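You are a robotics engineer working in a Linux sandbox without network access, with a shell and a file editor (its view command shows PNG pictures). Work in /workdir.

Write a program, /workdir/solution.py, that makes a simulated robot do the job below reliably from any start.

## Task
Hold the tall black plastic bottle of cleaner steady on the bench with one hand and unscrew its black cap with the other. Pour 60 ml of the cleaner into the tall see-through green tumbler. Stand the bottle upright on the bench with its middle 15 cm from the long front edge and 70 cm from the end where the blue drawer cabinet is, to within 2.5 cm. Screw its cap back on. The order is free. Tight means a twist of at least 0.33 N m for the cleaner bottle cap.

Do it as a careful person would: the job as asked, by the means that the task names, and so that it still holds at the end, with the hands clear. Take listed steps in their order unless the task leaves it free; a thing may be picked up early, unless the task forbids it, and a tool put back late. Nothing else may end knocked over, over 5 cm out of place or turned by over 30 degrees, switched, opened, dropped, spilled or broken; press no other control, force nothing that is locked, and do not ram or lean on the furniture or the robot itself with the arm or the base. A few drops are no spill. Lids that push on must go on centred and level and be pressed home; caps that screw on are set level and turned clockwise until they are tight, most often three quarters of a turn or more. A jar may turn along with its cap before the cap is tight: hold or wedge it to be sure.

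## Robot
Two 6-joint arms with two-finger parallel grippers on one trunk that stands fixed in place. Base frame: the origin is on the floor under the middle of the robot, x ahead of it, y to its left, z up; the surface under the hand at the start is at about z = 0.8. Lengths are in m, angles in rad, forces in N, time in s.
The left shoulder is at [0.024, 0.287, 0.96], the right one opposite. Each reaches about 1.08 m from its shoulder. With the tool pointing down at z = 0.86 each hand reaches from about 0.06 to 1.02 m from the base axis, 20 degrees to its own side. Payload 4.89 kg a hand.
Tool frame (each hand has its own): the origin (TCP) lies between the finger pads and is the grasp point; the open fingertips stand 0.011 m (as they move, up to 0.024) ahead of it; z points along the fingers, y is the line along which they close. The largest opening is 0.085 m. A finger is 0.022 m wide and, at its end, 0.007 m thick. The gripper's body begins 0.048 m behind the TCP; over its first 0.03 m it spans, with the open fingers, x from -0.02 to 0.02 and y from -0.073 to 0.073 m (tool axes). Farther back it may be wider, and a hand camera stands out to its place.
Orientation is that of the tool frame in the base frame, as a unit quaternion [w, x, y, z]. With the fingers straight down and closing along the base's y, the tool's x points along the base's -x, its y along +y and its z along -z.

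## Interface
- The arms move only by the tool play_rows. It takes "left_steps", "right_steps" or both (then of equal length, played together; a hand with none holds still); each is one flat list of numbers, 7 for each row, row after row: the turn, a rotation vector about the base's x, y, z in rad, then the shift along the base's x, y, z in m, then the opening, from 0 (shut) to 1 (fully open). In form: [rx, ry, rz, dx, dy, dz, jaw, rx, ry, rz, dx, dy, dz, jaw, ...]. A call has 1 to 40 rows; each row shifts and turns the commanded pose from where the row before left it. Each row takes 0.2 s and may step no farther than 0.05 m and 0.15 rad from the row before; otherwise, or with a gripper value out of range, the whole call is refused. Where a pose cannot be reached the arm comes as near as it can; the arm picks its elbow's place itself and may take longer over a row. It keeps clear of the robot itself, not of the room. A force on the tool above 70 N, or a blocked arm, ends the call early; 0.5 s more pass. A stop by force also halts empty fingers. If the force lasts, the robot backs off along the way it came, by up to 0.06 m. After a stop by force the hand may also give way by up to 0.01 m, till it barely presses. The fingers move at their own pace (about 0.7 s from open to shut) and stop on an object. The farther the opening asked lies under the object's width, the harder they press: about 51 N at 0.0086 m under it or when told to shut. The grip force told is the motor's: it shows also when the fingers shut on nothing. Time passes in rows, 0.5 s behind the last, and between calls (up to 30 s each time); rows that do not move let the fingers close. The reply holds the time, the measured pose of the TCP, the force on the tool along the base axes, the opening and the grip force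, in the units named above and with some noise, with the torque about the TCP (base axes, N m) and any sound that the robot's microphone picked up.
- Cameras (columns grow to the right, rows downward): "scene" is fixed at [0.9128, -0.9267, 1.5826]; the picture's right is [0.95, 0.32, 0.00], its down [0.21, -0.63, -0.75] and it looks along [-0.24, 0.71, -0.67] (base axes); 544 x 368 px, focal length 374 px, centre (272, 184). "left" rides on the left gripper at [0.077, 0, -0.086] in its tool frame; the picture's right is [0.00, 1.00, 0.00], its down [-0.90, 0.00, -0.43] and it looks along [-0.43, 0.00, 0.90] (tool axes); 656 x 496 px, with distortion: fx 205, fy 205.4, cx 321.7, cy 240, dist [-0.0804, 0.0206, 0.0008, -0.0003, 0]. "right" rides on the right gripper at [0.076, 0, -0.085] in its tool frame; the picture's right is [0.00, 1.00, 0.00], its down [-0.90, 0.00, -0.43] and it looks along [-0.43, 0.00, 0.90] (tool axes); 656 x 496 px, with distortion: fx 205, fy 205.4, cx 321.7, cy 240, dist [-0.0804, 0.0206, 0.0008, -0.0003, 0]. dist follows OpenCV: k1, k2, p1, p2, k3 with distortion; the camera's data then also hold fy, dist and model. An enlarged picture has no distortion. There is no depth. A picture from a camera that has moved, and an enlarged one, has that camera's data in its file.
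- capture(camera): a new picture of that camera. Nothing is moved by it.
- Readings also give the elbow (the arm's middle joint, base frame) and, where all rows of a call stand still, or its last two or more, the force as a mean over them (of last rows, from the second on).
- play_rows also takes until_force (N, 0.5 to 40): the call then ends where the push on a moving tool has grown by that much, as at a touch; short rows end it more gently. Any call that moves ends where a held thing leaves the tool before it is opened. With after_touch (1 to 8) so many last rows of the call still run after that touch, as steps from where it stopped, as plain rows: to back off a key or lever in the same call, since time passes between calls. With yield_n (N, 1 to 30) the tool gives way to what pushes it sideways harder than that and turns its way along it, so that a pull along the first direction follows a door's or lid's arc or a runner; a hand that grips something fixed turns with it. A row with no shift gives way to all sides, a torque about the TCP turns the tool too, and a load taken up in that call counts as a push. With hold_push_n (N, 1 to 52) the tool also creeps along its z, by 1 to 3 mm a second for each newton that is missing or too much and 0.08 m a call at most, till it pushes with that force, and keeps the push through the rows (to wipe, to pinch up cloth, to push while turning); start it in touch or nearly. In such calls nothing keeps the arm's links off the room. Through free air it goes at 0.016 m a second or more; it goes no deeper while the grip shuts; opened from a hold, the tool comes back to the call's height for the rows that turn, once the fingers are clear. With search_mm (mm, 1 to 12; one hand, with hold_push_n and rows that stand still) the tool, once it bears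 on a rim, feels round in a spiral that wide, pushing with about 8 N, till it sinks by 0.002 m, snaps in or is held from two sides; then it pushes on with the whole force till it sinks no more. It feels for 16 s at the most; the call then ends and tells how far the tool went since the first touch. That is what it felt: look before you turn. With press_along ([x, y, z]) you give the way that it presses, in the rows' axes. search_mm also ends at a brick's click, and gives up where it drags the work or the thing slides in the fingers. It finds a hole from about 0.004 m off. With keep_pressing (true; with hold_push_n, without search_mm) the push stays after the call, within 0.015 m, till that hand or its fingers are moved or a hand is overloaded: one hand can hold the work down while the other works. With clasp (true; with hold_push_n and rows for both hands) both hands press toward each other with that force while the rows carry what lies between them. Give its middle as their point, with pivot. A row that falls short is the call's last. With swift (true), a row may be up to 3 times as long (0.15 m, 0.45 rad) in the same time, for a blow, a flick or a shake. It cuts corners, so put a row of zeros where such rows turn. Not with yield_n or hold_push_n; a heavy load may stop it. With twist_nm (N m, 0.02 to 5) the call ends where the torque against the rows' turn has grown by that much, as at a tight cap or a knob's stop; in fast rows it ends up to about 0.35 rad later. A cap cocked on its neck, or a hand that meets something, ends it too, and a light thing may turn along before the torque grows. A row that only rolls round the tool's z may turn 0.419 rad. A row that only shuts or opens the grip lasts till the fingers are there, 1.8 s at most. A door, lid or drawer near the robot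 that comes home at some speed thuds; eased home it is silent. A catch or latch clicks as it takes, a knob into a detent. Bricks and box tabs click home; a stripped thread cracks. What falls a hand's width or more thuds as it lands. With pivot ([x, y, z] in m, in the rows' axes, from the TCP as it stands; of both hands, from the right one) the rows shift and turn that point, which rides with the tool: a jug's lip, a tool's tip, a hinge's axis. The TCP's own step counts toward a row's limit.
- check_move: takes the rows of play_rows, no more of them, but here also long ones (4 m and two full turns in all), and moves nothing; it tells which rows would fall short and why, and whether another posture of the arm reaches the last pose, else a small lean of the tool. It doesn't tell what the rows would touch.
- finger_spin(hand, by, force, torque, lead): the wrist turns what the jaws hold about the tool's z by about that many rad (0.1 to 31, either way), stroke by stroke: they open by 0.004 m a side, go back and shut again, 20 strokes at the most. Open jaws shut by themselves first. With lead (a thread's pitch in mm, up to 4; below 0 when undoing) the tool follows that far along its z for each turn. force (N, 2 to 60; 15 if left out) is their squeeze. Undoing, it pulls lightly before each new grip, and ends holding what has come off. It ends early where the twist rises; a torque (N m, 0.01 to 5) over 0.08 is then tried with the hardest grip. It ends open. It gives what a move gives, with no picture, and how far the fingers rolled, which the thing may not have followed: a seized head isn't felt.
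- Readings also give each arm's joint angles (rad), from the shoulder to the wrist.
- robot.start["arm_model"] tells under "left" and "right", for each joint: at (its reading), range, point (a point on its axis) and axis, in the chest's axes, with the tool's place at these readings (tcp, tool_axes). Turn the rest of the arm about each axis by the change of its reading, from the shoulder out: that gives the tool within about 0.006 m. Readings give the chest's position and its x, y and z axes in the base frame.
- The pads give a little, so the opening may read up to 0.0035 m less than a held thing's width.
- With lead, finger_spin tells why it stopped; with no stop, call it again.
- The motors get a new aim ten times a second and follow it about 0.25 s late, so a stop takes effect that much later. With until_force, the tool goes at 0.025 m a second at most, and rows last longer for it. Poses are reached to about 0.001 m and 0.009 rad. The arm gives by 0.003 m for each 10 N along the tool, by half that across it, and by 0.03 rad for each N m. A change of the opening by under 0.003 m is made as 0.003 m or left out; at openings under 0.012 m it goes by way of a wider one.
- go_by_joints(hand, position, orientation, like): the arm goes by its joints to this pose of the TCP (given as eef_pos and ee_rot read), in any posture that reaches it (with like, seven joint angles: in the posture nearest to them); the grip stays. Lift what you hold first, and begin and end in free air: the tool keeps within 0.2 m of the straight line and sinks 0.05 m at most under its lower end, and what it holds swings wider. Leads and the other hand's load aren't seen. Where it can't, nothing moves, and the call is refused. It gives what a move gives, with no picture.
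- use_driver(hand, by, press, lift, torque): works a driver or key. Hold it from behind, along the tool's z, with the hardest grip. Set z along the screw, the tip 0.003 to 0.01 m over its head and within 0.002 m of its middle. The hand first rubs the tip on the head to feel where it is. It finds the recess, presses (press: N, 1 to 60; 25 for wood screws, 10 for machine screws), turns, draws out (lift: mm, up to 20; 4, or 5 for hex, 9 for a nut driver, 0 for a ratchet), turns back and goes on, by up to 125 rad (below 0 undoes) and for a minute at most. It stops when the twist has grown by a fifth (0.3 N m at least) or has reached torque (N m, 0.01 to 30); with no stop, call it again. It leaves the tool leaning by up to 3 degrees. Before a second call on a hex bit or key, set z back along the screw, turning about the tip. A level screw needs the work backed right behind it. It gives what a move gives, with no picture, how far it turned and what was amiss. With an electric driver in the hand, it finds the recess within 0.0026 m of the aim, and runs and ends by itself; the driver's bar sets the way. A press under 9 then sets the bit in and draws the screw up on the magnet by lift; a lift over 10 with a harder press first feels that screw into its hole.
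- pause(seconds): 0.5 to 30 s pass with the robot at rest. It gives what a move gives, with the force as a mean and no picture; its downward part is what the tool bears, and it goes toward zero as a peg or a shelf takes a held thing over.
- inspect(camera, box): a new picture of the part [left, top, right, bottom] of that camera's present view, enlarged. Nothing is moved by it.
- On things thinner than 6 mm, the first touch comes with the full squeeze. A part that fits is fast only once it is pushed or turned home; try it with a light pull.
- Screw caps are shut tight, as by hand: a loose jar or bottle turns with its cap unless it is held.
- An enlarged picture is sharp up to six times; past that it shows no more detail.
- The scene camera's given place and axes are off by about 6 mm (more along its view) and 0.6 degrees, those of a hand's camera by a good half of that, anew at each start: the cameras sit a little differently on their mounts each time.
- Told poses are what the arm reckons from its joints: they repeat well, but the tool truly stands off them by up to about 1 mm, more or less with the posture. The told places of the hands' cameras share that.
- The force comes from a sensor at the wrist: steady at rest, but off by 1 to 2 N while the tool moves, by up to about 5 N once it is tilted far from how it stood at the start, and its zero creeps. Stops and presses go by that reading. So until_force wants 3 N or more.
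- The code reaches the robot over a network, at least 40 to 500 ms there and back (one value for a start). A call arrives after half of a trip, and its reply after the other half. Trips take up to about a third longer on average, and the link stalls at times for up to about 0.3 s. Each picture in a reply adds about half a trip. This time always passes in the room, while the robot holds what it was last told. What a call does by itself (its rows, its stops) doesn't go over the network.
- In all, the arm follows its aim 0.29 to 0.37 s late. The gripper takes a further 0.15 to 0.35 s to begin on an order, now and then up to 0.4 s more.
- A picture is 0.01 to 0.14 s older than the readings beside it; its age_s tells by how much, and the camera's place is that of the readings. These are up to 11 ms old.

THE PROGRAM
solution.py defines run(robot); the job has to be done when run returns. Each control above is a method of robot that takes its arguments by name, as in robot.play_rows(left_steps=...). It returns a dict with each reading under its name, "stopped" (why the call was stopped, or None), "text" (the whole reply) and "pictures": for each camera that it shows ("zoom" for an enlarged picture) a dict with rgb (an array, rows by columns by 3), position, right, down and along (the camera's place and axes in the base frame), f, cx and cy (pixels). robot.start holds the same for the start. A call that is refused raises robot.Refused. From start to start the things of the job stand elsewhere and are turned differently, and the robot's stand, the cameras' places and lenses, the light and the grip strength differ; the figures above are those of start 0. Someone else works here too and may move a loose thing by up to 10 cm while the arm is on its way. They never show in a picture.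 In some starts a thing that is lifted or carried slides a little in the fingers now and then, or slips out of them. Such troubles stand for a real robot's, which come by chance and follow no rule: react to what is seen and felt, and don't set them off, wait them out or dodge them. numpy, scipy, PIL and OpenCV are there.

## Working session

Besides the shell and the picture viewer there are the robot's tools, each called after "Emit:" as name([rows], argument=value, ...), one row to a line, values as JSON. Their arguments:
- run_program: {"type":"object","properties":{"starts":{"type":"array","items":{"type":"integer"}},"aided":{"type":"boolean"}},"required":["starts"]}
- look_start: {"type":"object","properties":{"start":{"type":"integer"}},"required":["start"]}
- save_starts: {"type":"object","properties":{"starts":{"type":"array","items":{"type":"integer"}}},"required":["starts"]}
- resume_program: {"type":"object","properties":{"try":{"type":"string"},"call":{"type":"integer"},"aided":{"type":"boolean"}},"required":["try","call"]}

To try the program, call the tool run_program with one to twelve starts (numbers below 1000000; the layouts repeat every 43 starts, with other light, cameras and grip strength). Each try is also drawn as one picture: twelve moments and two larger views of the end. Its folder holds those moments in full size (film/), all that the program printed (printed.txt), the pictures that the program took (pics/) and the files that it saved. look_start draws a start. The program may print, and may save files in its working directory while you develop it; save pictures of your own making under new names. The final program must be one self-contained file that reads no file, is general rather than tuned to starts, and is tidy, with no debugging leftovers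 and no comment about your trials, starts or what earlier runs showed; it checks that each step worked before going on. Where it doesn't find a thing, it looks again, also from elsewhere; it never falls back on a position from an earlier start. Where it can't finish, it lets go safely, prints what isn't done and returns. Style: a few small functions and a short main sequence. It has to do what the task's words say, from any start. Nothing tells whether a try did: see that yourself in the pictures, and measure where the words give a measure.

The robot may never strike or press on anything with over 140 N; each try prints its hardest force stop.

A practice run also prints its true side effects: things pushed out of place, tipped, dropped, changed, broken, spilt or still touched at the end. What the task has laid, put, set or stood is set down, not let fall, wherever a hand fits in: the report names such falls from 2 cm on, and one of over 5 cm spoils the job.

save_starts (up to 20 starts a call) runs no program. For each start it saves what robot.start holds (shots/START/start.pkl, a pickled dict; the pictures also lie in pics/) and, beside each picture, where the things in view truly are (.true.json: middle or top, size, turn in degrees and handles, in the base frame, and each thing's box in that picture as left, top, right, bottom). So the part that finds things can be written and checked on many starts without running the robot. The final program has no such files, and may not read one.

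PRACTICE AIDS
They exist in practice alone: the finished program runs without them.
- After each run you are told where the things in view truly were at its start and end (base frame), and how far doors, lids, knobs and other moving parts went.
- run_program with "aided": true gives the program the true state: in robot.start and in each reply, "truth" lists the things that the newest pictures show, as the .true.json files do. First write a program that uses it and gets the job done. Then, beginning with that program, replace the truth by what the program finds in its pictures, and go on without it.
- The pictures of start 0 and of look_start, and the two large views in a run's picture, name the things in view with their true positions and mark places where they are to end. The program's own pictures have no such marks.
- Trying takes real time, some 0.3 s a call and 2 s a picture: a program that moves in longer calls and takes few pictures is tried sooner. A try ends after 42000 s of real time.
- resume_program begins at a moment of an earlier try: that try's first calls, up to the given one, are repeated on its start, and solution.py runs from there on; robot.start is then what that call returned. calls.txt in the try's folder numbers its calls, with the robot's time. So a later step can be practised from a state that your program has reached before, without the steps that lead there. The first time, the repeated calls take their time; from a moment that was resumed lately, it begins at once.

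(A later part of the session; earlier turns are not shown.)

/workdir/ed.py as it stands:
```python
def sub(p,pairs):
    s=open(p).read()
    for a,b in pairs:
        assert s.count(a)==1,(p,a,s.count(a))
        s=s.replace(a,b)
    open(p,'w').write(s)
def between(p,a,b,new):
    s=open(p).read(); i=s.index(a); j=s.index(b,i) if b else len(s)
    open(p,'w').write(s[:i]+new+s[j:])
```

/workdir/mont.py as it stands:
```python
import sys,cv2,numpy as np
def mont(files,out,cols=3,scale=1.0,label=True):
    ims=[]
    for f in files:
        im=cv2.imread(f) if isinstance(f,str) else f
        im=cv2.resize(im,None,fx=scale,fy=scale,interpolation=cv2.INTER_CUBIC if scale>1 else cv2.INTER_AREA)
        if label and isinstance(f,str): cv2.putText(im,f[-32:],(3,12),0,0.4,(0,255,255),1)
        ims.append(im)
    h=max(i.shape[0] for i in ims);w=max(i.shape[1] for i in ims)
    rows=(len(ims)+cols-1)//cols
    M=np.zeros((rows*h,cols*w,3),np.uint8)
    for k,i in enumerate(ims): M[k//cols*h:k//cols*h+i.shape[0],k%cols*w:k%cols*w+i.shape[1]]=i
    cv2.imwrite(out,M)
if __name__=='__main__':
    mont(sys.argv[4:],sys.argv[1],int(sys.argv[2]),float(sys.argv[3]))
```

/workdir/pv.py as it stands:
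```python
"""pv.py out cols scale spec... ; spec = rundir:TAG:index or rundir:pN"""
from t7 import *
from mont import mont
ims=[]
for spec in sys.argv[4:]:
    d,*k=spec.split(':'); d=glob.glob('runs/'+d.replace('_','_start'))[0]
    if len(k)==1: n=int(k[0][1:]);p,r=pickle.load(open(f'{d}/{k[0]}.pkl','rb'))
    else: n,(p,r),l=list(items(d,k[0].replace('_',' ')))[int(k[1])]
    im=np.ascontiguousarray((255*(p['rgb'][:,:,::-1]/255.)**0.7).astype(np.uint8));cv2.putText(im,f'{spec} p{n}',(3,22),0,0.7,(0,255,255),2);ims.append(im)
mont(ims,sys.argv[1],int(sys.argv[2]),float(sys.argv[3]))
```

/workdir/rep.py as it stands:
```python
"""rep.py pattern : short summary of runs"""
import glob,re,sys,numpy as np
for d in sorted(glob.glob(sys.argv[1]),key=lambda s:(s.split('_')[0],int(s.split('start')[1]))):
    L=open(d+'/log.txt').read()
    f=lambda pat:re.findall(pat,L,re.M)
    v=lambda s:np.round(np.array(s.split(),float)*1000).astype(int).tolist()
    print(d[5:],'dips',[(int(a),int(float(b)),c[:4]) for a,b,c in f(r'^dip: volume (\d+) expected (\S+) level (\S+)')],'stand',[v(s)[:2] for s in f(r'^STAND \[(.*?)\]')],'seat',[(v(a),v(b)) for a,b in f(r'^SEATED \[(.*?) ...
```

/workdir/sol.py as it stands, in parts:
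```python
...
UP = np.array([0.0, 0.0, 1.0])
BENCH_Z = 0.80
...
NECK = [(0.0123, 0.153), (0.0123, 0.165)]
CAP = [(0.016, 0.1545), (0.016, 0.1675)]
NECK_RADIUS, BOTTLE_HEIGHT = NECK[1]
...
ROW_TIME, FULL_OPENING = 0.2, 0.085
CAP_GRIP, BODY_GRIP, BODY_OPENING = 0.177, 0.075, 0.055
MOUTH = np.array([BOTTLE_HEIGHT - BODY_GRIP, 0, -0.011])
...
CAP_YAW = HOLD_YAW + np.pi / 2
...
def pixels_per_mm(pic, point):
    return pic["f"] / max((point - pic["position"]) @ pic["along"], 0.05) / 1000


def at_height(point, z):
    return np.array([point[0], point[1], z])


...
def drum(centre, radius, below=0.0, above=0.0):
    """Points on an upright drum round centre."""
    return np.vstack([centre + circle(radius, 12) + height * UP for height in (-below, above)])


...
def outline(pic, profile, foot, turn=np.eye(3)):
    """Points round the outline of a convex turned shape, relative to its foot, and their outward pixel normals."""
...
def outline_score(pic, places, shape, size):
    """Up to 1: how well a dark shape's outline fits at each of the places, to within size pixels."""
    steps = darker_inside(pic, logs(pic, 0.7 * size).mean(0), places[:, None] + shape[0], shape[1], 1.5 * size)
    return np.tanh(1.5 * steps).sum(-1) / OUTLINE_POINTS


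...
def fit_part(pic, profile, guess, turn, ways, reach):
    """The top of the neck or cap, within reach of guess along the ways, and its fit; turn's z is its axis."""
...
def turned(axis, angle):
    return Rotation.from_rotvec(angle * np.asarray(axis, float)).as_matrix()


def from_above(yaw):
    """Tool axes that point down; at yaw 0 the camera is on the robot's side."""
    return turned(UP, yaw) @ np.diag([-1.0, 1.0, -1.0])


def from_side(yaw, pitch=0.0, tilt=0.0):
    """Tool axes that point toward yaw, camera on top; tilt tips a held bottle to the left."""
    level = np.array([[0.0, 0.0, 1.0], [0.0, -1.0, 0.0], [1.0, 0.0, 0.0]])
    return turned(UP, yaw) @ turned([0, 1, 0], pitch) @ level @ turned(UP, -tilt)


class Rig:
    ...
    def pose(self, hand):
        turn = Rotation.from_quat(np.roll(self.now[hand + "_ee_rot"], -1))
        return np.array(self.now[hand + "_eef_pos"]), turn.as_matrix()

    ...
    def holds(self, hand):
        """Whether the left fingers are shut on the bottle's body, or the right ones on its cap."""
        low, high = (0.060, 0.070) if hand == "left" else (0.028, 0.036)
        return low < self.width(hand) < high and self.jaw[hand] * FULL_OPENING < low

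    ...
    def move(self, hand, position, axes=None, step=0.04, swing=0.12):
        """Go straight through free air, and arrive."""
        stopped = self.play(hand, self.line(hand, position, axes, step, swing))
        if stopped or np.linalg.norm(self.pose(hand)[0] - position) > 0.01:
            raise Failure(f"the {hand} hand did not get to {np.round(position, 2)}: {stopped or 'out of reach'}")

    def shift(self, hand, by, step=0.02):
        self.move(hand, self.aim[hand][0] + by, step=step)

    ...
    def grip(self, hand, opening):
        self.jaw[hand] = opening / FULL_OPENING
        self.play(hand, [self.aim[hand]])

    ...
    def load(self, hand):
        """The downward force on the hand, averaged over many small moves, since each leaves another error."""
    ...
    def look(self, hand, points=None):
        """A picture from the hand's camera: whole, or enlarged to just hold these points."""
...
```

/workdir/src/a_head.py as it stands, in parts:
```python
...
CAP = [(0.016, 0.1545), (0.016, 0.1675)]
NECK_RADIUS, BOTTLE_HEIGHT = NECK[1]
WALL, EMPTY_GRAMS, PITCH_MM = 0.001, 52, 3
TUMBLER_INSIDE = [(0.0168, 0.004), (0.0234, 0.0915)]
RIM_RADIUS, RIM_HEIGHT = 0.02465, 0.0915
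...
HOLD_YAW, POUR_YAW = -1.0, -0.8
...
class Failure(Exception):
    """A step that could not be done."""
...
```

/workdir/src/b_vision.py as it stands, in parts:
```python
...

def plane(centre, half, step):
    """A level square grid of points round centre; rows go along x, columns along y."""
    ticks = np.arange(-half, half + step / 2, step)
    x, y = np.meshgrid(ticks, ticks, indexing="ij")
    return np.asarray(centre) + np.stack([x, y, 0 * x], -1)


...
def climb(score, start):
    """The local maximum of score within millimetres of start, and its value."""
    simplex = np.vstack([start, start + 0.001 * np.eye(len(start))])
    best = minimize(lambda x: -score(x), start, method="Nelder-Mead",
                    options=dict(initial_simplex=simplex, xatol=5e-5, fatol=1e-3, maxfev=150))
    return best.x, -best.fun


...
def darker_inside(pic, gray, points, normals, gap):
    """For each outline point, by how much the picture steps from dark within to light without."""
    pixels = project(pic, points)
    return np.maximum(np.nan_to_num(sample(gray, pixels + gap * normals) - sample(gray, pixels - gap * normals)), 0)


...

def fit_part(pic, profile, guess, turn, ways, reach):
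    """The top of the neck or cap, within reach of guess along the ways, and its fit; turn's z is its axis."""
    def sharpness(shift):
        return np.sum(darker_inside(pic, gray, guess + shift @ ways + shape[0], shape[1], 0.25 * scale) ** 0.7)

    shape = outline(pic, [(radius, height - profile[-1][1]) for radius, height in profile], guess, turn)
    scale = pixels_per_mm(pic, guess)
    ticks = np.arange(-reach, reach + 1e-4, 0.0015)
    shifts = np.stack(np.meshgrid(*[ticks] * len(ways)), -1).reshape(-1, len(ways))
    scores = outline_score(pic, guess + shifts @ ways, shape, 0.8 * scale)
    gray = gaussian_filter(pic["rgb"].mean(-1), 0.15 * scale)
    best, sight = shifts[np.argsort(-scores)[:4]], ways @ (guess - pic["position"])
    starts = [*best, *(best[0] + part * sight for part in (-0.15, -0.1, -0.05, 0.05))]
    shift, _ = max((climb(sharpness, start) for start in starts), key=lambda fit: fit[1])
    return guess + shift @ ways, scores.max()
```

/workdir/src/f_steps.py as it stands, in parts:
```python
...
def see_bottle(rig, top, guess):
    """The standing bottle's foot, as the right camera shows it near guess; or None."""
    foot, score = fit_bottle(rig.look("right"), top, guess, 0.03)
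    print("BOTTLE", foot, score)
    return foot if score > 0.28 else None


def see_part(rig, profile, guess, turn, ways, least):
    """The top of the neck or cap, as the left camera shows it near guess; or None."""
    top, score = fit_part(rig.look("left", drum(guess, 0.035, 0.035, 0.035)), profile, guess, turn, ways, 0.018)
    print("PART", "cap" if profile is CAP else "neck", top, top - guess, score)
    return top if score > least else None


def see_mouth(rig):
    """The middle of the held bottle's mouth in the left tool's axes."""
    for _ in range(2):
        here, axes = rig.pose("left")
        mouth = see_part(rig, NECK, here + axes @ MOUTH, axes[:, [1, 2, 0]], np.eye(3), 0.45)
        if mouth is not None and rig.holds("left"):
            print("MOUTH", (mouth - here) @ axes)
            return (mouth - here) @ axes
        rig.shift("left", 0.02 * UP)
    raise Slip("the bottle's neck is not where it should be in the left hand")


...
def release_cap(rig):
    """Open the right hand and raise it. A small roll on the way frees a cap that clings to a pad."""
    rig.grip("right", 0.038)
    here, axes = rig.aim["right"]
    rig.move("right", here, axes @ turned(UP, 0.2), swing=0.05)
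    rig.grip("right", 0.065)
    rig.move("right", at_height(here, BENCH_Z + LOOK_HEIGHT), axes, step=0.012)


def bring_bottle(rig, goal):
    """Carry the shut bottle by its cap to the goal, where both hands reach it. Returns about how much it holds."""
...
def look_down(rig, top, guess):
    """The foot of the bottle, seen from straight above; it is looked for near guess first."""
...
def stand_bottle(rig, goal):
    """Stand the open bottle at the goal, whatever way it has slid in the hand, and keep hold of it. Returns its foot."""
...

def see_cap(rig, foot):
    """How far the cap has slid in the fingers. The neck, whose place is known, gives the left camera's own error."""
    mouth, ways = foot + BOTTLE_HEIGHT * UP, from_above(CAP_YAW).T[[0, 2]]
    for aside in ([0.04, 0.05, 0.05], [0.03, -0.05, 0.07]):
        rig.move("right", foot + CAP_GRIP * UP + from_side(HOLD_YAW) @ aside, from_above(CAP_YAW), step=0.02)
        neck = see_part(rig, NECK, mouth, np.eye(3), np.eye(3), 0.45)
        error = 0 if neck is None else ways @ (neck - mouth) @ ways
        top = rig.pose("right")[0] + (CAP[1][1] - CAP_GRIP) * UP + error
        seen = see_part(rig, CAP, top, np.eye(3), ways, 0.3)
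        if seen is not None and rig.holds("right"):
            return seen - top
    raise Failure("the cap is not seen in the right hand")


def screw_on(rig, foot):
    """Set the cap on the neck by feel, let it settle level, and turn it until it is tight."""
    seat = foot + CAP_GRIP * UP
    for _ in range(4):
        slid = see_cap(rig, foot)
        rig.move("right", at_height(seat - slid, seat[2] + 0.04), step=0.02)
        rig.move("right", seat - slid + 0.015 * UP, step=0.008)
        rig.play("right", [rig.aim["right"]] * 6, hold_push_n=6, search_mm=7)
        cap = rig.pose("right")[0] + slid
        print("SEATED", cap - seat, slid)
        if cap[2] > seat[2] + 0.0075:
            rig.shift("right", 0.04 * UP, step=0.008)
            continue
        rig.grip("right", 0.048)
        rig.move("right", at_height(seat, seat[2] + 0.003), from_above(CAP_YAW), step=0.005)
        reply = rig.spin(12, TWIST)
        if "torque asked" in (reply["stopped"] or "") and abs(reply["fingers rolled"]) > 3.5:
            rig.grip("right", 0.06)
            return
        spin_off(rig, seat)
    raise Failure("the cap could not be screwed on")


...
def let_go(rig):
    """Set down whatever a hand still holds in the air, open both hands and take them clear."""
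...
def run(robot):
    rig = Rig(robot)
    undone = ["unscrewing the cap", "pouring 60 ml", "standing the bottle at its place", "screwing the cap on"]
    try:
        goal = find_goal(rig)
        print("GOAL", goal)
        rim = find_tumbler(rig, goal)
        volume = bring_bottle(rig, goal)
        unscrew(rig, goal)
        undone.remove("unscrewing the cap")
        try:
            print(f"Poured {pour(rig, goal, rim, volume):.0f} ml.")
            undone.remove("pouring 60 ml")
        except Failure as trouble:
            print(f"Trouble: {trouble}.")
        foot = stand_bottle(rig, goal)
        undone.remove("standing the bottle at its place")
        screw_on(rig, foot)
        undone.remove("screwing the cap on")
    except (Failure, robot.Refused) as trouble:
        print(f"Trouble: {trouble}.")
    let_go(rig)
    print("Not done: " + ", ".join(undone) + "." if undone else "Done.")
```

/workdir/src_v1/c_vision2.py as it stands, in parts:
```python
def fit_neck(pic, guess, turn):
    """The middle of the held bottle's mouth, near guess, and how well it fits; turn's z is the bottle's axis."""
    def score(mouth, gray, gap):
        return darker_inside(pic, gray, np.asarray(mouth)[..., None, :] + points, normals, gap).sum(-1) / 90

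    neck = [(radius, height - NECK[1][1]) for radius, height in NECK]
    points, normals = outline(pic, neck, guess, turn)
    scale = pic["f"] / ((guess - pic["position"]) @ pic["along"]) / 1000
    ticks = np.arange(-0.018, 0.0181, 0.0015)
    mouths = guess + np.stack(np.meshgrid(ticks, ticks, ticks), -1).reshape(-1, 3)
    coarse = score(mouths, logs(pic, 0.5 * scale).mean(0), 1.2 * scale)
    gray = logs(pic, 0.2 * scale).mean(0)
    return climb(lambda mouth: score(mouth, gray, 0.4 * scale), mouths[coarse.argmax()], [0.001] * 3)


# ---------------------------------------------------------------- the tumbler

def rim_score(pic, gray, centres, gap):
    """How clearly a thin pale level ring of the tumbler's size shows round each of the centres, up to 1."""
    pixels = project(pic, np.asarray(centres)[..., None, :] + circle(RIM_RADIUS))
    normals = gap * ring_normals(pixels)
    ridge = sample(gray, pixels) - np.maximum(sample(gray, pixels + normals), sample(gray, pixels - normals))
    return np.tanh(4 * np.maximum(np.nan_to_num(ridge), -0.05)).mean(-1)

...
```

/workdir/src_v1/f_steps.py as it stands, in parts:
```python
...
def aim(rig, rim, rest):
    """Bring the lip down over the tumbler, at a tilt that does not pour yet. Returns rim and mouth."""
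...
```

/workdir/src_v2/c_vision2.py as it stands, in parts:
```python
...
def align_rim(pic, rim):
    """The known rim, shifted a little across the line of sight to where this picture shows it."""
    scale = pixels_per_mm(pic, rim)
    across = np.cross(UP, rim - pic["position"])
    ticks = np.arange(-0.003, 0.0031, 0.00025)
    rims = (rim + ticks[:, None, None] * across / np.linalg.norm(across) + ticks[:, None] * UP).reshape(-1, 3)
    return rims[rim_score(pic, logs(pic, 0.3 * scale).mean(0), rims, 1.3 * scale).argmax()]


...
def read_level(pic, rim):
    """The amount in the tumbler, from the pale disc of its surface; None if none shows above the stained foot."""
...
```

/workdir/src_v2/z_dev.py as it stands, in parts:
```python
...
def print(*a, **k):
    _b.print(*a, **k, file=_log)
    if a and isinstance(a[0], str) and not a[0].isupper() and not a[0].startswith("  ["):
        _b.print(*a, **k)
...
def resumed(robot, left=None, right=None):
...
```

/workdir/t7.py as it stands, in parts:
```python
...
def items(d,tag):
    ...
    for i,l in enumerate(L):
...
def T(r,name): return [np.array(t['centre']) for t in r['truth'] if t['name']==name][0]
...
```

```bash
cd /workdir && cat > t19.py <<'E'
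import glob,re,pickle,numpy as np,os,json
for d in sorted(glob.glob('runs/02[15]_*')+glob.glob('runs/01[7]_*')):
    s=d.split('start')[1]
    first={}
    for f in glob.glob(f'shots/{s}/pics/*.true.json'):
        j=json.load(open(f)); j=j if isinstance(j,list) else j.get('things',j)
        for t in j: first.setdefault(t['name'],np.array(t.get('centre') or t.get('top')))
    fs=sorted(glob.glob(d+'/p*.pkl'),key=lambda s:int(re.search(r'p(\d+)\.pkl',s).group(1)))
    moved={}
    for f in fs:
        p,r=pickle.load(open(f,'rb'))
        for t in r.get('truth',[]):
            c=np.array(t.get('centre') or t.get('top'))
            if t['name'] in first and np.linalg.norm(c-first[t['name']])>0.008 and t['name'] not in moved: moved[t['name']]=(os.path.basename(f),r['time_s'],np.round(c-first[t['name']],3).tolist())
    print(d[5:],len(first),{k:v for k,v in moved.items() if 'cap' not in k})
E
python3 t19.py
```

```text
017_start0 9 {'cleaner bottle': ('p85.pkl', 157.3, [-0.036, -0.132, 0.001])}
017_start3 16 {'cleaner bottle': ('p85.pkl', 147.8, [-0.049, -0.146, 0.001])}
017_start4 4 {'cleaner bottle': ('p85.pkl', 143.9, [-0.062, -0.164, 0.001])}
017_start5 10 {'cleaner bottle': ('p85.pkl', 173.2, [-0.016, -0.134, 0.001])}
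017_start6 4 {'cleaner bottle': ('p85.pkl', 155.3, [-0.052, -0.152, 0.001])}
017_start7 16 {'cleaner bottle': ('p85.pkl', 170.2, [-0.058, -0.144, 0.001])}
017_start8 4 {'cleaner bottle': ('p85.pkl', 157.3, [-0.023, -0.168, 0.001])}
017_start9 4 {'cleaner bottle': ('p83.pkl', 156.0, [-0.011, -0.144, 0.001])}
021_start10 7 {'cleaner bottle': ('p81.pkl', 135.4, [-0.059, -0.16, 0.0])}
021_start11 16 {'cleaner bottle': ('p81.pkl', 115.2, [-0.065, -0.137, 0.0])}
021_start12 5 {'cleaner bottle': ('p81.pkl', 97.7, [-0.004, -0.156, 0.003])}
021_start13 4 {'cleaner bottle': ('p81.pkl', 124.2, [0.002, -0.146, 0.0])}
021_start14 4 {'cleaner bottle': ('p79.pkl', 114.3, [-0.005, -0.128, 0.0])}
021_start15 16 {'cleaner bottle': ('p81.pkl', 89.3, [-0.039, -0.153, 0.0])}
021_start16 4 {'cleaner bottle': ('p81.pkl', 100.6, [-0.003, -0.14, 0.003])}
021_start17 16 {'cleaner bottle': ('p87.pkl', 101.5, [-0.075, -0.123, 0.003])}
021_start18 13 {'cleaner bottle': ('p80.pkl', 113.1, [-0.009, -0.023, 0.0])}
021_start19 4 {'cleaner bottle': ('p81.pkl', 117.7, [-0.026, -0.125, 0.003])}
021_start20 4 {'cleaner bottle': ('p81.pkl', 99.0, [-0.033, -0.148, 0.0])}
021_start21 4 {'cleaner bottle': ('p81.pkl', 102.2, [-0.017, -0.172, 0.0])}
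025_start12 5 {'cleaner bottle': ('p83.pkl', 100.0, [-0.01, -0.145, 0.0])}
025_start13 4 {'cleaner bottle': ('p83.pkl', 130.5, [0.002, -0.146, 0.0])}
025_start16 4 {'cleaner bottle': ('p83.pkl', 104.2, [-0.001, -0.167, 0.0])}
025_start21 4 {'cleaner bottle': ('p83.pkl', 105.1, [-0.02, -0.172, 0.0])}
025_start22 4 {'cleaner bottle': ('p83.pkl', 99.5, [-0.013, -0.164, 0.0])}
025_start23 6 {'cleaner bottle': ('p81.pkl', 100.0, [0.001, -0.148, 0.0])}
025_start24 14 {'cleaner bottle': ('p127.pkl', 157.7, [-0.021, -0.152, 0.0])}
025_start25 16 {'cleaner bottle': ('p83.pkl', 106.1, [-0.043, -0.139, 0.0])}
```

```bash
cd /workdir && cat exp.sh; cat x4.py | head -30; for s in 12 16 23 24; do grep -B3 "PART neck" runs/025_start$s/log.txt | tail -4 | cut -c1-100; done
```

```text
cd /workdir; cat src/[a-f]_*.py > sol.py; cat sol.py src/z_dev.py $1 > solution.py; python3 -c "import solution"; rm -f log.txt

def state(rig,tag):
    r=rig.call("capture",camera="right"); here,ax=rig.pose("right")
    t={t['name']:t for t in r['truth']}
    f=rig.call("pause",seconds=0.5)
    print("s",tag,rig.width("right"),here[2],((np.array(t['cleaner bottle cap']['centre'])-here)@ax*1000).round(1),((np.array(t['cleaner bottle']['centre'])-here)@ax*1000).round(1),t['cleaner bottle']['yaw'],t['cleaner bottle']['tilt'],f["right_ft_force"],f["right_finger_force"])
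def run(robot):
    rig=resumed(robot,right=0.0)
    rig.shift("right",-0.001*UP)
    rig.grip("right",0.038); state(rig,"open")
    here,ax=rig.aim["right"]
    for a in (0.15,0.3,0):
        rig.move("right",here,ax@turned(UP,a)); state(rig,f"rolled{a}")
    rig.grip("right",0.055); state(rig,"open")
    rig.grip("right",0.029); state(rig,"gentle")
    rig.grip("right",0.055); state(rig,"open")
    rig.grip("right",0.0); state(rig,"hard")
    rig.grip("right",0.055); state(rig,"open")
BOTTLE [ 0.4792 -0.0927  0.8   ] 0.6688461
STAND [-0.0028  0.0042  0.    ]
  [p136 t=257.6 left {' bottle': ([0.48, -0.094, 0.883], 0), 'tumbler': ([0.897, 0.168, 0.846], 0), 
PART neck [ 0.4777 -0.096   0.967 ] [-0.0011 -0.0038  0.002 ] 0.7978231
BOTTLE [ 0.5336 -0.142   0.8   ] 0.55173266
STAND [-0.0039  0.0023  0.    ]
  [p150 t=288.0 left {' bottle': ([0.534, -0.143, 0.883], 0), 'tumbler': ([0.947, 0.118, 0.846], 0),
PART neck [ 0.5358 -0.1523  0.9615] [ 0.0022 -0.0103 -0.0035] 0.8605664
BOTTLE [ 0.5341 -0.0535  0.8   ] 0.49623874
STAND [-0.0011  0.0002  0.    ]
  [p150 t=288.5 left {' bottle': ([0.534, -0.053, 0.883], 0), 'tumbler': ([0.947, 0.218, 0.846], 0),
PART neck [ 0.5323 -0.0472  0.9674] [-0.0019  0.0063  0.0024] 0.74074334
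BOTTLE [ 0.5373 -0.1469  0.8   ] 0.4098884
STAND [-0.0013 -0.0051  0.    ]
  [p180 t=314.9 left {' bottle': ([0.537, -0.148, 0.883], 0), 'tumbler': ([0.947, 0.119, 0.846], 0),
PART neck [ 0.5322 -0.148   0.9686] [-0.0077  0.0029  0.0036] 0.7431494
```

```bash
cd /workdir && cp -r src src_v3 && cat > x5.py <<'E'

def run(robot):
    rig=resumed(robot,left=BODY_OPENING/FULL_OPENING,right=0.0)
    here,axes=rig.pose("left"); foot=at_height(here+axes@MOUTH,BENCH_Z)
    print("FOOT",foot)
    mouth=foot+BOTTLE_HEIGHT*UP
    for h in (0.03,0.025,0.02):
        rig.move("right",foot+(CAP_GRIP+h)*UP,from_above(CAP_YAW),step=0.02)
        rig.look("left",drum(mouth,0.035,0.03,0.035))
        print("HOVER",h)
E
sh exp.sh x5.py
```

```text
(no output)
```

Emit:
resume_program(try="025_start12", call=134, aided=true)

```text
start 12: the program ran to its end; ended at 261 s after 9 calls; force stops 0; side effects: cleaner bottle is still touched; cleaner bottle/cap is still touched; picture: runs/026_start12/film.png
truly, at the start (base frame, m): cleaner bottle middle [0.494, 0.044, 0.882], turned -79.0 degrees; rinse tumbler middle [0.897, 0.168, 0.846], turned -90.0 degrees; front bench strip top [0.48, 0.0, 0.8], turned -90.0 degrees; cleaner bottle cap middle [0.494, 0.044, 0.962], turned -79.0 degrees; spout cap middle [0.868, -0.315, 0.931], turned -90.0 degrees
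truly, at the end (base frame, m): cleaner bottle middle [0.48, -0.094, 0.883], turned -90.0 degrees; rinse tumbler middle [0.897, 0.168, 0.846], turned -90.0 degrees; front bench strip top [0.48, 0.0, 0.8], turned -90.0 degrees; cleaner bottle cap middle [0.478, -0.091, 0.983], turned -72.0 degrees; big cleaning brush middle [0.739, -0.08, 0.804], turned -4.0 degrees; small cleaning brush middle [0.724, -0.067, 0.803], turned -51.0 degrees; airbrush handle middle [0.707, 0.074, 0.806], turned -6.0 degrees; wooden clay tool middle [0.774, -0.149, 0.805], turned -94.0 degrees; small plastic cup middle [0.767, -0.002, 0.816], turned -90.0 degrees; airbrush body middle [0.756, 0.053, 0.808], turned 101.0 degrees; steel pick middle [0.781, -0.167, 0.803], turned -85.0 degrees; sculpting spatula middle [0.789, -0.178, 0.802], turned -84.0 degrees; paper towel middle [0.775, 0.018, 0.802], its own corners [[0.65, 0.156, 0.8], [0.647, -0.098, 0.8], [0.899, -0.127, 0.8], [0.893, 0.14, 0.834]], 100% lying open; blue paintbrush middle [0.789, -0.086, 0.803], turned -58.0 degrees; air valve middle [0.736, 0.119, 0.806], turned 51.0 degrees; pliers handle middle [0.804, -0.198, 0.806], turned to -0.0 degrees (shut 0.0, open 28.0)
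truly, parts that move: turntable plate turns from 0 (shut) to 360 (open) degrees: 0 at the start, 0 to 0 on the way, 0 at the end; spray trigger slides from 0 (shut) to 3 (open) mm: -0 at the start, -0 to -0 on the way, -0 at the end; regulator knob turns from 0 (shut) to 280 (open) degrees: 0 at the start, 0 to 0 on the way, 0 at the end; pliers handle turns from 0 (shut) to 28 (open) degrees: -0 at the start, -0 to -0 on the way, -0 at the end
```

Emit:
resume_program(try="025_start23", call=148, aided=true)

```text
start 23: the program ran to its end; ended at 293 s after 9 calls; force stops 0; side effects: cleaner bottle is still touched; cleaner bottle/cap is still touched; picture: runs/027_start23/film.png
truly, at the start (base frame, m): cleaner bottle middle [0.532, 0.094, 0.882], turned 96.0 degrees; rinse tumbler middle [0.947, 0.218, 0.846], turned -90.0 degrees; front bench strip top [0.53, 0.05, 0.8], turned -90.0 degrees; cleaner bottle cap middle [0.532, 0.094, 0.962], turned 96.0 degrees; airbrush handle middle [0.757, 0.124, 0.806], turned -6.0 degrees; air valve middle [0.786, 0.169, 0.806], turned 51.0 degrees
truly, at the end (base frame, m): cleaner bottle middle [0.534, -0.053, 0.883], turned 94.0 degrees; rinse tumbler middle [0.947, 0.218, 0.846], turned -90.0 degrees; cleaner bottle cap middle [0.534, -0.053, 0.982], turned 94.0 degrees; big cleaning brush middle [0.789, -0.03, 0.804], turned -4.0 degrees; small cleaning brush middle [0.774, -0.017, 0.803], turned -51.0 degrees; wooden clay tool middle [0.824, -0.099, 0.805], turned -94.0 degrees; airbrush handle middle [0.757, 0.124, 0.806], turned -6.0 degrees; small plastic cup middle [0.817, 0.048, 0.816], turned -90.0 degrees; steel pick middle [0.831, -0.117, 0.803], turned -85.0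 degrees; sculpting spatula middle [0.839, -0.128, 0.802], turned -84.0 degrees; airbrush body middle [0.806, 0.103, 0.808], turned 101.0 degrees; paper towel middle [0.825, 0.068, 0.802], its own corners [[0.7, 0.206, 0.8], [0.697, -0.048, 0.8], [0.949, -0.077, 0.8], [0.943, 0.19, 0.833]], 100% lying open; blue paintbrush middle [0.839, -0.036, 0.803], turned -58.0 degrees; pliers handle middle [0.854, -0.148, 0.806], turned to -0.0 degrees (shut 0.0, open 28.0); pliers middle [0.847, -0.164, 0.805], turned -73.0 degrees; air valve middle [0.786, 0.169, 0.806], turned 51.0 degrees
truly, parts that move: turntable plate turns from 0 (shut) to 360 (open) degrees: 0 at the start, 0 to 0 on the way, 0 at the end; spray trigger slides from 0 (shut) to 3 (open) mm: -0 at the start, -0 to -0 on the way, -0 at the end; regulator knob turns from 0 (shut) to 280 (open) degrees: 0 at the start, 0 to 0 on the way, 0 at the end; pliers handle turns from 0 (shut) to 28 (open) degrees: -0 at the start, -0 to -0 on the way, -0 at the end
```

Emit:
resume_program(try="025_start16", call=148, aided=true)

```text
start 16: the program ran to its end; ended at 292 s after 9 calls; force stops 0; side effects: cleaner bottle is still touched; cleaner bottle/cap is still touched; picture: runs/028_start16/film.png
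truly, at the start (base frame, m): cleaner bottle middle [0.551, -0.019, 0.882], turned -149.0 degrees; rinse tumbler middle [0.947, 0.118, 0.846], turned -90.0 degrees; front bench strip top [0.53, -0.05, 0.8], turned -90.0 degrees; cleaner bottle cap middle [0.551, -0.019, 0.962], turned -149.0 degrees
truly, at the end (base frame, m): cleaner bottle middle [0.534, -0.143, 0.883], turned -161.0 degrees; rinse tumbler middle [0.947, 0.118, 0.846], turned -90.0 degrees; front bench strip top [0.53, -0.05, 0.8], turned -90.0 degrees; cleaner bottle cap middle [0.533, -0.141, 0.978], turned -147.0 degrees; big cleaning brush middle [0.789, -0.13, 0.804], turned -4.0 degrees; small cleaning brush middle [0.774, -0.117, 0.803], turned -51.0 degrees; airbrush handle middle [0.757, 0.024, 0.806], turned -6.0 degrees; wooden clay tool middle [0.824, -0.199, 0.805], turned -94.0 degrees; small plastic cup middle [0.817, -0.052, 0.816], turned -90.0 degrees; airbrush body middle [0.806, 0.003, 0.808], turned 101.0 degrees; steel pick middle [0.831, -0.217, 0.803], turned -85.0 degrees; sculpting spatula middle [0.839, -0.228, 0.802], turned -84.0 degrees; paper towel middle [0.825, -0.032, 0.803], its own corners [[0.7, 0.106, 0.8], [0.697, -0.148, 0.8], [0.949, -0.177, 0.8], [0.944, 0.09, 0.833]], 100% lying open; blue paintbrush middle [0.839, -0.136, 0.803], turned -58.0 degrees; pliers handle middle [0.854, -0.248, 0.806], turned to -0.0 degrees (shut 0.0, open 28.0); air valve middle [0.786, 0.069, 0.806], turned 51.0 degrees
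truly, parts that move: turntable plate turns from 0 (shut) to 360 (open) degrees: 0 at the start, 0 to 0 on the way, 0 at the end; pliers handle turns from 0 (shut) to 28 (open) degrees: -0 at the start, -0 to -0 on the way, -0 at the end; spray trigger slides from 0 (shut) to 3 (open) mm: -0 at the start, -0 to -0 on the way, -0 at the end; regulator knob turns from 0 (shut) to 280 (open) degrees: 0 at the start, 0 to 0 on the way, 0 at the end
```

```bash
cd /workdir && python3 pv.py v/a.png 3 0.7 026_12:HOVER:0 026_12:HOVER:1 026_12:HOVER:2 027_23:HOVER:0 027_23:HOVER:1 027_23:HOVER:2 028_16:HOVER:0 028_16:HOVER:1 028_16:HOVER:2
cat > t20.py <<'E'
from t7 import *
import time
ways=from_above(CAP_YAW).T[[0,2]]
def coarse(pic, profile, guess, turn, ways, reach=0.018, step=0.001):
    shape = outline(pic, [(radius, height - profile[-1][1]) for radius, height in profile], guess, turn)
    scale = pixels_per_mm(pic, guess)
    ticks = np.arange(-reach, reach + 1e-4, step)
    shifts = np.stack(np.meshgrid(*[ticks] * len(ways)), -1).reshape(-1, len(ways))
    scores = outline_score(pic, guess + shifts @ ways, shape, 0.8 * scale)
    return guess+shifts[scores.argmax()]@ways,scores.max()
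for d in sorted(glob.glob('runs/02[678]_*')):
  for n,(p,r),l in items(d,'HOVER'):
    here,axes=pose(r); mouth=at_height(here+axes@MOUTH,BENCH_Z+BOTTLE_HEIGHT)
    tcp=pose(r,'right')[0]
    hol=tcp+(CAP[0][1]-CAP_GRIP)*UP
    true=(T(r,'cleaner bottle cap')-0.0065*UP)-(T(r,'cleaner bottle')+0.0825*UP)
    out=[]
    for f in (coarse,lambda *a:fit_part(*a,0.018)):
        a,sa=f(p,NECK,mouth,np.eye(3),ways); b,sb=f(p,[(0.0135,0)],hol,np.eye(3),ways)
        out.append(f"{ways@(b-a-true)*1000} {sa:.2f} {sb:.2f} neck {ways@(a-mouth)*1000}")
    print(d[5:],l,'true',ways@true*1000,'reckoned',ways@(hol-mouth)*1000,'| err',*out)
E
python3 t20.py
```

```text
026_start12 HOVER 0.03 true [  0.1 -22. ] reckoned [ -0.  -18.9] | err [-0.1 22.1] 0.59 0.54 neck [ 3. -1.] [-0.3 22.4] 0.60 0.54 neck [ 2.8 -1.3]
026_start12 HOVER 0.025 true [  0.1 -17. ] reckoned [ -0.2 -14. ] | err [0.8 0. ] 0.58 0.56 neck [ 3. -1.] [1.  6.6] 0.59 0.54 neck [ 2.8 -1.3]
026_start12 HOVER 0.02 true [  0.1 -11. ] reckoned [-0.1 -8.8] | err [ 0.9 -0.8] 0.59 0.67 neck [ 3. -1.] [ 1.3 -0.4] 0.55 0.61 neck [ 2.8 -1.2]
027_start23 HOVER 0.03 true [  1.4 -20. ] reckoned [  0.8 -19.3] | err [-1.6 20.7] 0.72 0.64 neck [-1. -4.] [-1.8 20.3] 0.75 0.59 neck [-1.4 -4.1]
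027_start23 HOVER 0.025 true [  0. -15.] reckoned [ -0.  -15.4] | err [-0.  15.6] 0.72 0.63 neck [-1. -4.] [-0.4 15.3] 0.75 0.64 neck [-1.5 -4. ]
027_start23 HOVER 0.02 true [  0. -10.] reckoned [ 0.3 -9.9] | err [0.3 0.1] 0.54 0.70 neck [-1. -4.] [1.3 0.1] 0.56 0.67 neck [-1.6 -4.1]
028_start16 HOVER 0.03 true [ -0.2 -17. ] reckoned [ -0.5 -19.1] | err [1.7 1.9] 0.47 0.86 neck [1. 5.] [2.4 1. ] 0.46 0.86 neck [1.1 5.2]
028_start16 HOVER 0.025 true [ -0.2 -11. ] reckoned [ -0.9 -13.7] | err [ 2.4 23.3] 0.49 0.88 neck [  0. -17.] [ 2.2 -0.2] 0.48 0.88 neck [1.1 5.3]
028_start16 HOVER 0.02 true [-0.2 -6. ] reckoned [-0.6 -8.7] | err [ 2.6 18.3] 0.59 0.89 neck [  0. -13.] [-0.1 -0.6] 0.55 0.83 neck [1.  5.3]
```

View /workdir/v/a.png

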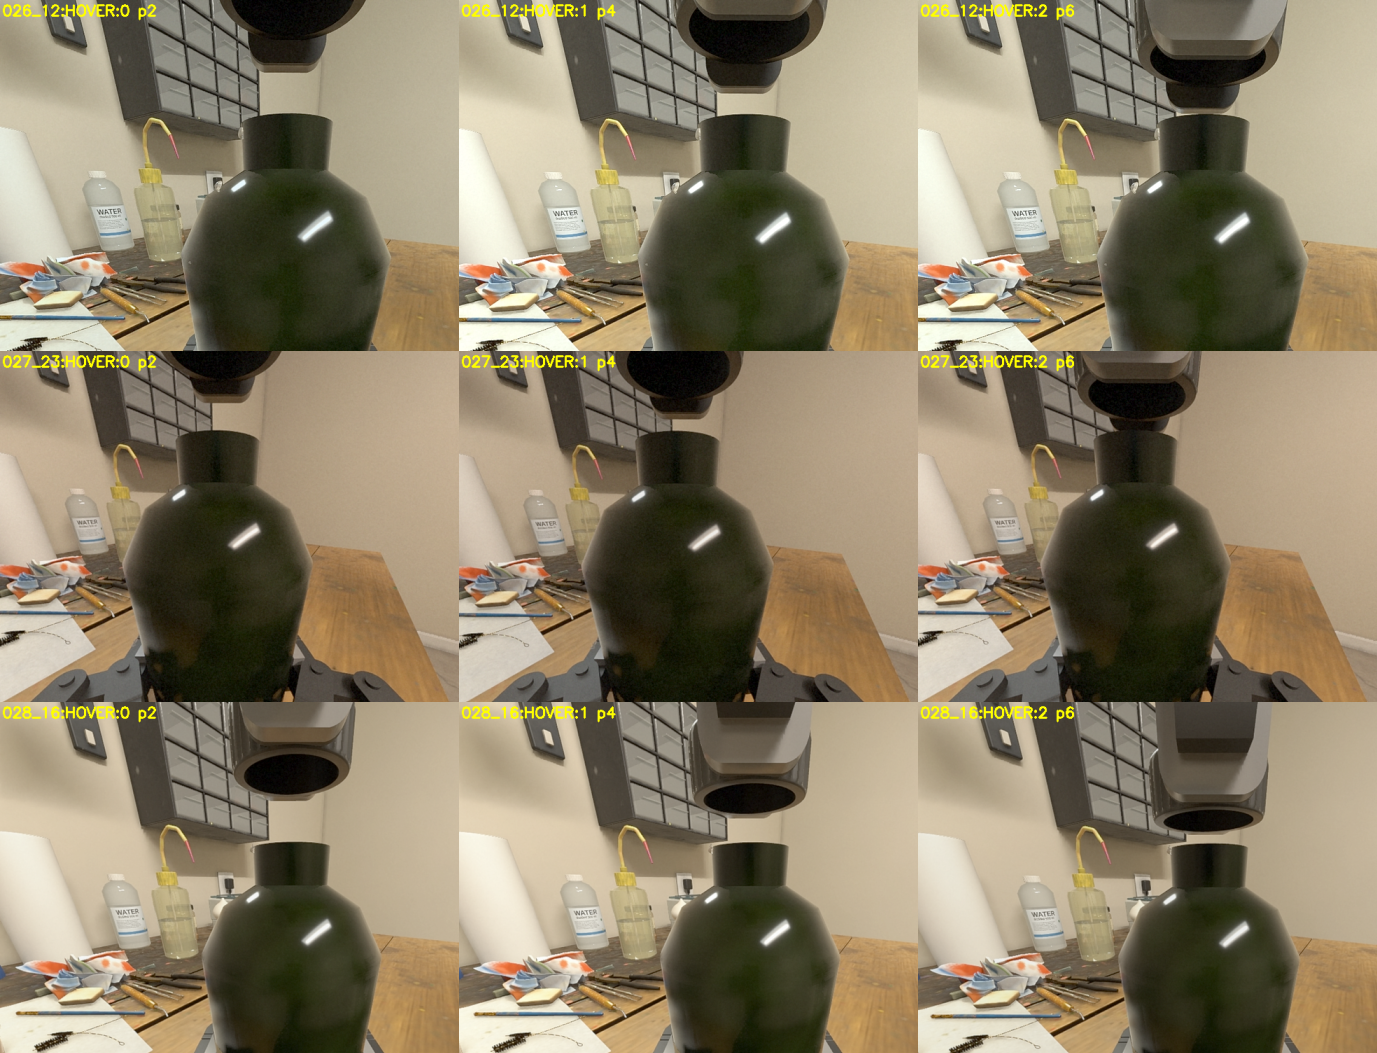

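```bash
cd /workdir && cat > t18.py <<'E'
from t7 import *
ways=from_above(CAP_YAW).T[[0,2]]
def coarse(pic, profile, guess, turn, ways, reach=0.018, step=0.001):
    shape = outline(pic, [(radius, height - profile[-1][1]) for radius, height in profile], guess, turn)
    scale = pixels_per_mm(pic, guess)
    ticks = np.arange(-reach, reach + 1e-4, step)
    shifts = np.stack(np.meshgrid(*[ticks] * len(ways)), -1).reshape(-1, len(ways))
    scores = outline_score(pic, guess + shifts @ ways, shape, 0.8 * scale)
    return guess+shifts[scores.argmax()]@ways,scores.max()
for d in sorted(glob.glob('runs/025_*')):
    it=list(items(d,'PART cap'))
    if not it: continue
    n,(p,r),l=it[0]
    nl=list(items(d,'PART neck'))[-1][2]
    err=np.array(re.findall(r'\[(.*?)\]',nl)[1].split(),float)
    tcp=pose(r,'right')[0]
    true=T(r,'cleaner bottle cap')
    tslid=true-(tcp+(0.161-CAP_GRIP)*UP)
    out=[]
    for error in (ways@err@ways,err):
      for f in (coarse,lambda *a:coarse(*a,step=0.0015),lambda *a:fit_part(*a,0.018)):
        bot=tcp+(CAP[0][1]-CAP_GRIP)*UP+error
        m,sc=f(p,[(0.0135,CAP[0][1])],bot,np.eye(3),ways)
        out.append(f"{ways@(m-bot-tslid)*1000}")
      out.append(f"{sc:.2f} |")
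    print(d[5:],'true',ways@tslid*1000,'err',*out)
E
python3 t18.py
```

```text
025_start12 true [ 0.1 -2.7] err [ 1.9 -0.3] [ 1.4 -0.3] [ 3.1 -0. ] 0.59 | [ 1.9 -1.3] [-3.1  1.2] [ 4.6 -1. ] 0.55 |
025_start13 true [-0.2 -1.8] err [-2.8  1.8] [-2.8  1.8] [ 0.5 -0.4] 0.72 | [ 1.2 -1.2] [-1.3  0.3] [ 1.2 -1.1] 0.68 |
025_start16 true [-0.5  1.7] err [-3.5  3.3] [-2.5  2.8] [-2.9  3.1] 0.85 | [0.5 0.3] [ 0.5 -0.2] [0.3 0.3] 0.87 |
025_start21 true [ 0.2 -0.1] err [-0.2  1.1] [-0.2  1.6] [0.8 1. ] 0.89 | [0.8 0.1] [-0.2  0.1] [-0.1  0.3] 0.88 |
025_start22 true [-1.   0.3] err [-0.   0.7] [ 1.  -0.3] [0.2 0. ] 0.75 | [ 1.  -0.3] [ 1.  -0.3] [ 3.7 -0.4] 0.80 |
025_start23 true [ 0.7 -0.1] err [ 2.3 -0.9] [ 2.3 -1.4] [ 5.2 -0.9] 0.70 | [-1.7  2.1] [-0.7  1.6] [2.3 1.2] 0.71 |
025_start24 true [-0.3  0. ] err [ 1.3 -1. ] [ 1.8 -1.5] [ 0.9 -1.1] 0.94 | [-1.7  2. ] [-1.2  1.5] [0.6 0.9] 0.92 |
025_start25 true [-0.1  0.7] err [-0.9  0.3] [-1.4  0.8] [-0.9  0.3] 0.92 | [0.1 0.3] [ 0.1 -0.7] [-0.3 -0.2] 0.91 |
```

```bash
cd /workdir && cat > e7.py <<'E'
from ed import *
between('src/b_vision.py','def fit_part(',None,'''def fit_neck(pic, guess, turn):
    """The middle of the open bottle's mouth near guess, and how well the neck's outline fits; turn's z is its axis."""
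    def sharpness(mouth):
        return np.sum(darker_inside(pic, gray, mouth + shape[0], shape[1], 0.25 * scale) ** 0.7)

    shape = outline(pic, [(radius, height - BOTTLE_HEIGHT) for radius, height in NECK], guess, turn)
    scale = pixels_per_mm(pic, guess)
    mouths = lattice(guess, np.eye(3), 0.018, 0.0015)
    scores = outline_score(pic, mouths, shape, 0.8 * scale)
    gray = gaussian_filter(pic["rgb"].mean(-1), 0.15 * scale)
    best, sight = mouths[np.argsort(-scores)[:4]], guess - pic["position"]
    starts = [*best, *(best[0] + part * sight for part in (-0.15, -0.1, -0.05, 0.05))]
    return max((climb(sharpness, start) for start in starts), key=lambda fit: fit[1])[0], scores.max()


def fit_hollow(pic, guess, ways):
    """The middle of the cap's dark opening, off guess along the ways, and how well its outline fits."""
    places = lattice(guess, ways, 0.016, 0.001)
    scores = outline_score(pic, places, outline(pic, [(HOLLOW_RADIUS, 0)], guess), 0.8 * pixels_per_mm(pic, guess))
    return places[scores.argmax()], scores.max()


''')
sub('src/b_vision.py',[('''def plane(centre, half, step):
    """A level square grid of points round centre; rows go along x, columns along y."""
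    ticks = np.arange(-half, half + step / 2, step)
    x, y = np.meshgrid(ticks, ticks, indexing="ij")
    return np.asarray(centre) + np.stack([x, y, 0 * x], -1)
''','''def lattice(centre, ways, half, step):
    """Evenly spaced points, up to half from centre along each of the ways."""
    ticks = np.arange(-half, half + step / 2, step)
    return centre + np.stack(np.meshgrid(*[ticks] * len(ways), indexing="ij"), -1).reshape(-1, len(ways)) @ ways


def plane(centre, half, step):
    """A level square grid of points round centre; rows go along x, columns along y."""
    points = lattice(centre, np.eye(3)[:2], half, step)
    return points.reshape(round(len(points) ** 0.5), -1, 3)
''')])
sub('src/c_vision2.py',[('''    ticks = np.arange(-0.003, 0.0031, 0.00025)
    rims = (rim + ticks[:, None, None] * across / np.linalg.norm(across) + ticks[:, None] * UP).reshape(-1, 3)
''','''    rims = lattice(rim, [across / np.linalg.norm(across), UP], 0.003, 0.00025)
''')])
sub('src/a_head.py',[('NECK_RADIUS, BOTTLE_HEIGHT = NECK[1]\n','NECK_RADIUS, BOTTLE_HEIGHT = NECK[1]\nHOLLOW_RADIUS = 0.0135\n')])
between('src/f_steps.py','def see_part(','def see_mouth(','''def see_neck(rig, guess, turn):
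    """The middle of the open bottle's mouth, as the left camera shows it near guess; or None."""
    mouth, score = fit_neck(rig.look("left", drum(guess, 0.035, 0.035, 0.035)), guess, turn)
    print("NECK", mouth, mouth - guess, score)
    return mouth if score > 0.45 else None


''')
between('src/f_steps.py','def see_cap(','def screw_on(','''def see_cap(rig, foot):
    """How far the cap has slid in the fingers. The neck, whose place is known, gives the left camera's own error."""
    mouth = foot + BOTTLE_HEIGHT * UP
    for aside in ([0.04, 0.05, 0.05], [0.03, -0.05, 0.07]):
        rig.move("right", foot + CAP_GRIP * UP + from_side(HOLD_YAW) @ aside, from_above(CAP_YAW), step=0.02)
        neck = see_neck(rig, mouth, np.eye(3))
        here, axes = rig.pose("right")
        hollow = here + (CAP[0][1] - CAP_GRIP) * UP + (0 if neck is None else neck - mouth)
        seen, score = fit_hollow(rig.look("left", drum(hollow, 0.035, 0.03, 0.03)), hollow, axes.T[[0, 2]])
        print("HOLLOW", seen - hollow, score)
        if score > 0.4 and rig.holds("right"):
            return seen - hollow
    raise Failure("the cap is not seen in the right hand")


''')
sub('src/f_steps.py',[('mouth = see_part(rig, NECK, here + axes @ MOUTH, axes[:, [1, 2, 0]], np.eye(3), 0.45)','mouth = see_neck(rig, here + axes @ MOUTH, axes[:, [1, 2, 0]])'),
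('''    rig.grip("right", 0.038)
    here, axes = rig.aim["right"]
    rig.move("right", here, axes @ turned(UP, 0.2), swing=0.05)
''','''    here, axes = rig.aim["right"]
    if rig.holds("right"):
        rig.grip("right", 0.038)
        rig.move("right", here, axes @ turned(UP, 0.2), swing=0.05)
'''),
('score > 0.28','score > 0.25'),
('''def run(robot):''','''def check_place(rig, goal):
    """With the hands off, see that the shut bottle stands at the goal; if not, carry it there again."""
    for _ in range(3):
        if np.linalg.norm(look_down(rig, CAP, goal) - goal) < 0.015:
            rig.shift("right", 0.08 * UP)
            return
        bring_bottle(rig, goal)
    raise Failure("the bottle does not stay at its place")


def run(robot):'''),
('''        foot = stand_bottle(rig, goal)
        undone.remove("standing the bottle at its place")
        screw_on(rig, foot)
        undone.remove("screwing the cap on")
    except (Failure, robot.Refused) as trouble:
        print(f"Trouble: {trouble}.")
    let_go(rig)
    print("Not done: " ''','''        screw_on(rig, stand_bottle(rig, goal))
        undone.remove("screwing the cap on")
        let_go(rig)
        check_place(rig, goal)
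        undone.remove("standing the bottle at its place")
    except (Failure, robot.Refused) as trouble:
        print(f"Trouble: {trouble}.")
        let_go(rig)
    print("Not done, or not seen to be done: " ''')])
E
python3 e7.py && sh build.sh && sed -i 's/min(float(x) for x in f(r.^BOTTLE .\*\\\] (\\S+).))/min([float(x) for x in f(r"^BOTTLE .*\\] (\\S+)")] or [0])/' rep.py && python3 - <<'E'
from t7 import *
import time
# regression of the reworked fits on saved pictures
for d in sorted(glob.glob('runs/025_*'))[:4]:
    n,(p,r),l=list(items(d,'PART neck'))[0]
    here,ax=pose(r);t=time.time()
    m,sc=fit_neck(p,here+ax@MOUTH,ax[:,[1,2,0]])
    print(l,'|',np.round(m*1000,1),round(sc,3),round(time.time()-t,2))
    n,(p,r),l=list(items(d,'LEVEL'))[-1]
    nums=[float(x) for x in re.findall(r'-?\d+\.?\d*(?:e-?\d+)?',l)]
    print(l[:40]); read_level(p,np.array(nums[2:5]))
print(plane([0.45,0.1,0.8],0.3,0.002).shape, plane([0.45,0.1,0.8],0.3,0.002)[1,0]*1000, plane([0.45,0.1,0.8],0.03,0.006).shape)
E
```

```text
PART neck [0.8876 0.1612 1.0031] [ 0.0011 -0.0012  0.0036] 0.84895813 | [ 887.6  161.2 1003.1] 0.849 0.52
LEVEL 56.90230067455943 0.7264353 [0.897
LEVEL 56.90230067455943 0.7278607 [0.9 0.2 0.9] [0. 0. 0.]
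PART neck [0.9313 0.0665 0.9883] [-0.0097 -0.0004 -0.004 ] 0.7504498 | [931.3  66.5 988.3] 0.75 0.31
LEVEL 57.97996355313125 0.6505087 [0.946
LEVEL 57.97996355313125 0.6485342 [0.9 0.1 0.9] [-0. -0.  0.]
PART neck [0.9401 0.1001 0.9911] [-0.0007 -0.0073  0.0021] 0.7638747 | [940.1 100.1 991.1] 0.764 0.31
LEVEL 63.18507223613869 0.7405948 [0.948
LEVEL 63.18507223613869 0.7427174 [0.9 0.1 0.9] [-0. -0. -0.]
PART neck [0.8789 0.1574 0.9901] [-0.0065 -0.0034  0.0001] 0.75175416 | [878.9 157.4 990.1] 0.752 0.35
LEVEL 59.88101987119905 0.669268 [0.8953
LEVEL 59.88101987119905 0.6680498 [0.9 0.2 0.9] [-0. -0. -0.]
(301, 301, 3) [ 152. -200.  800.] (11, 11, 3)
```

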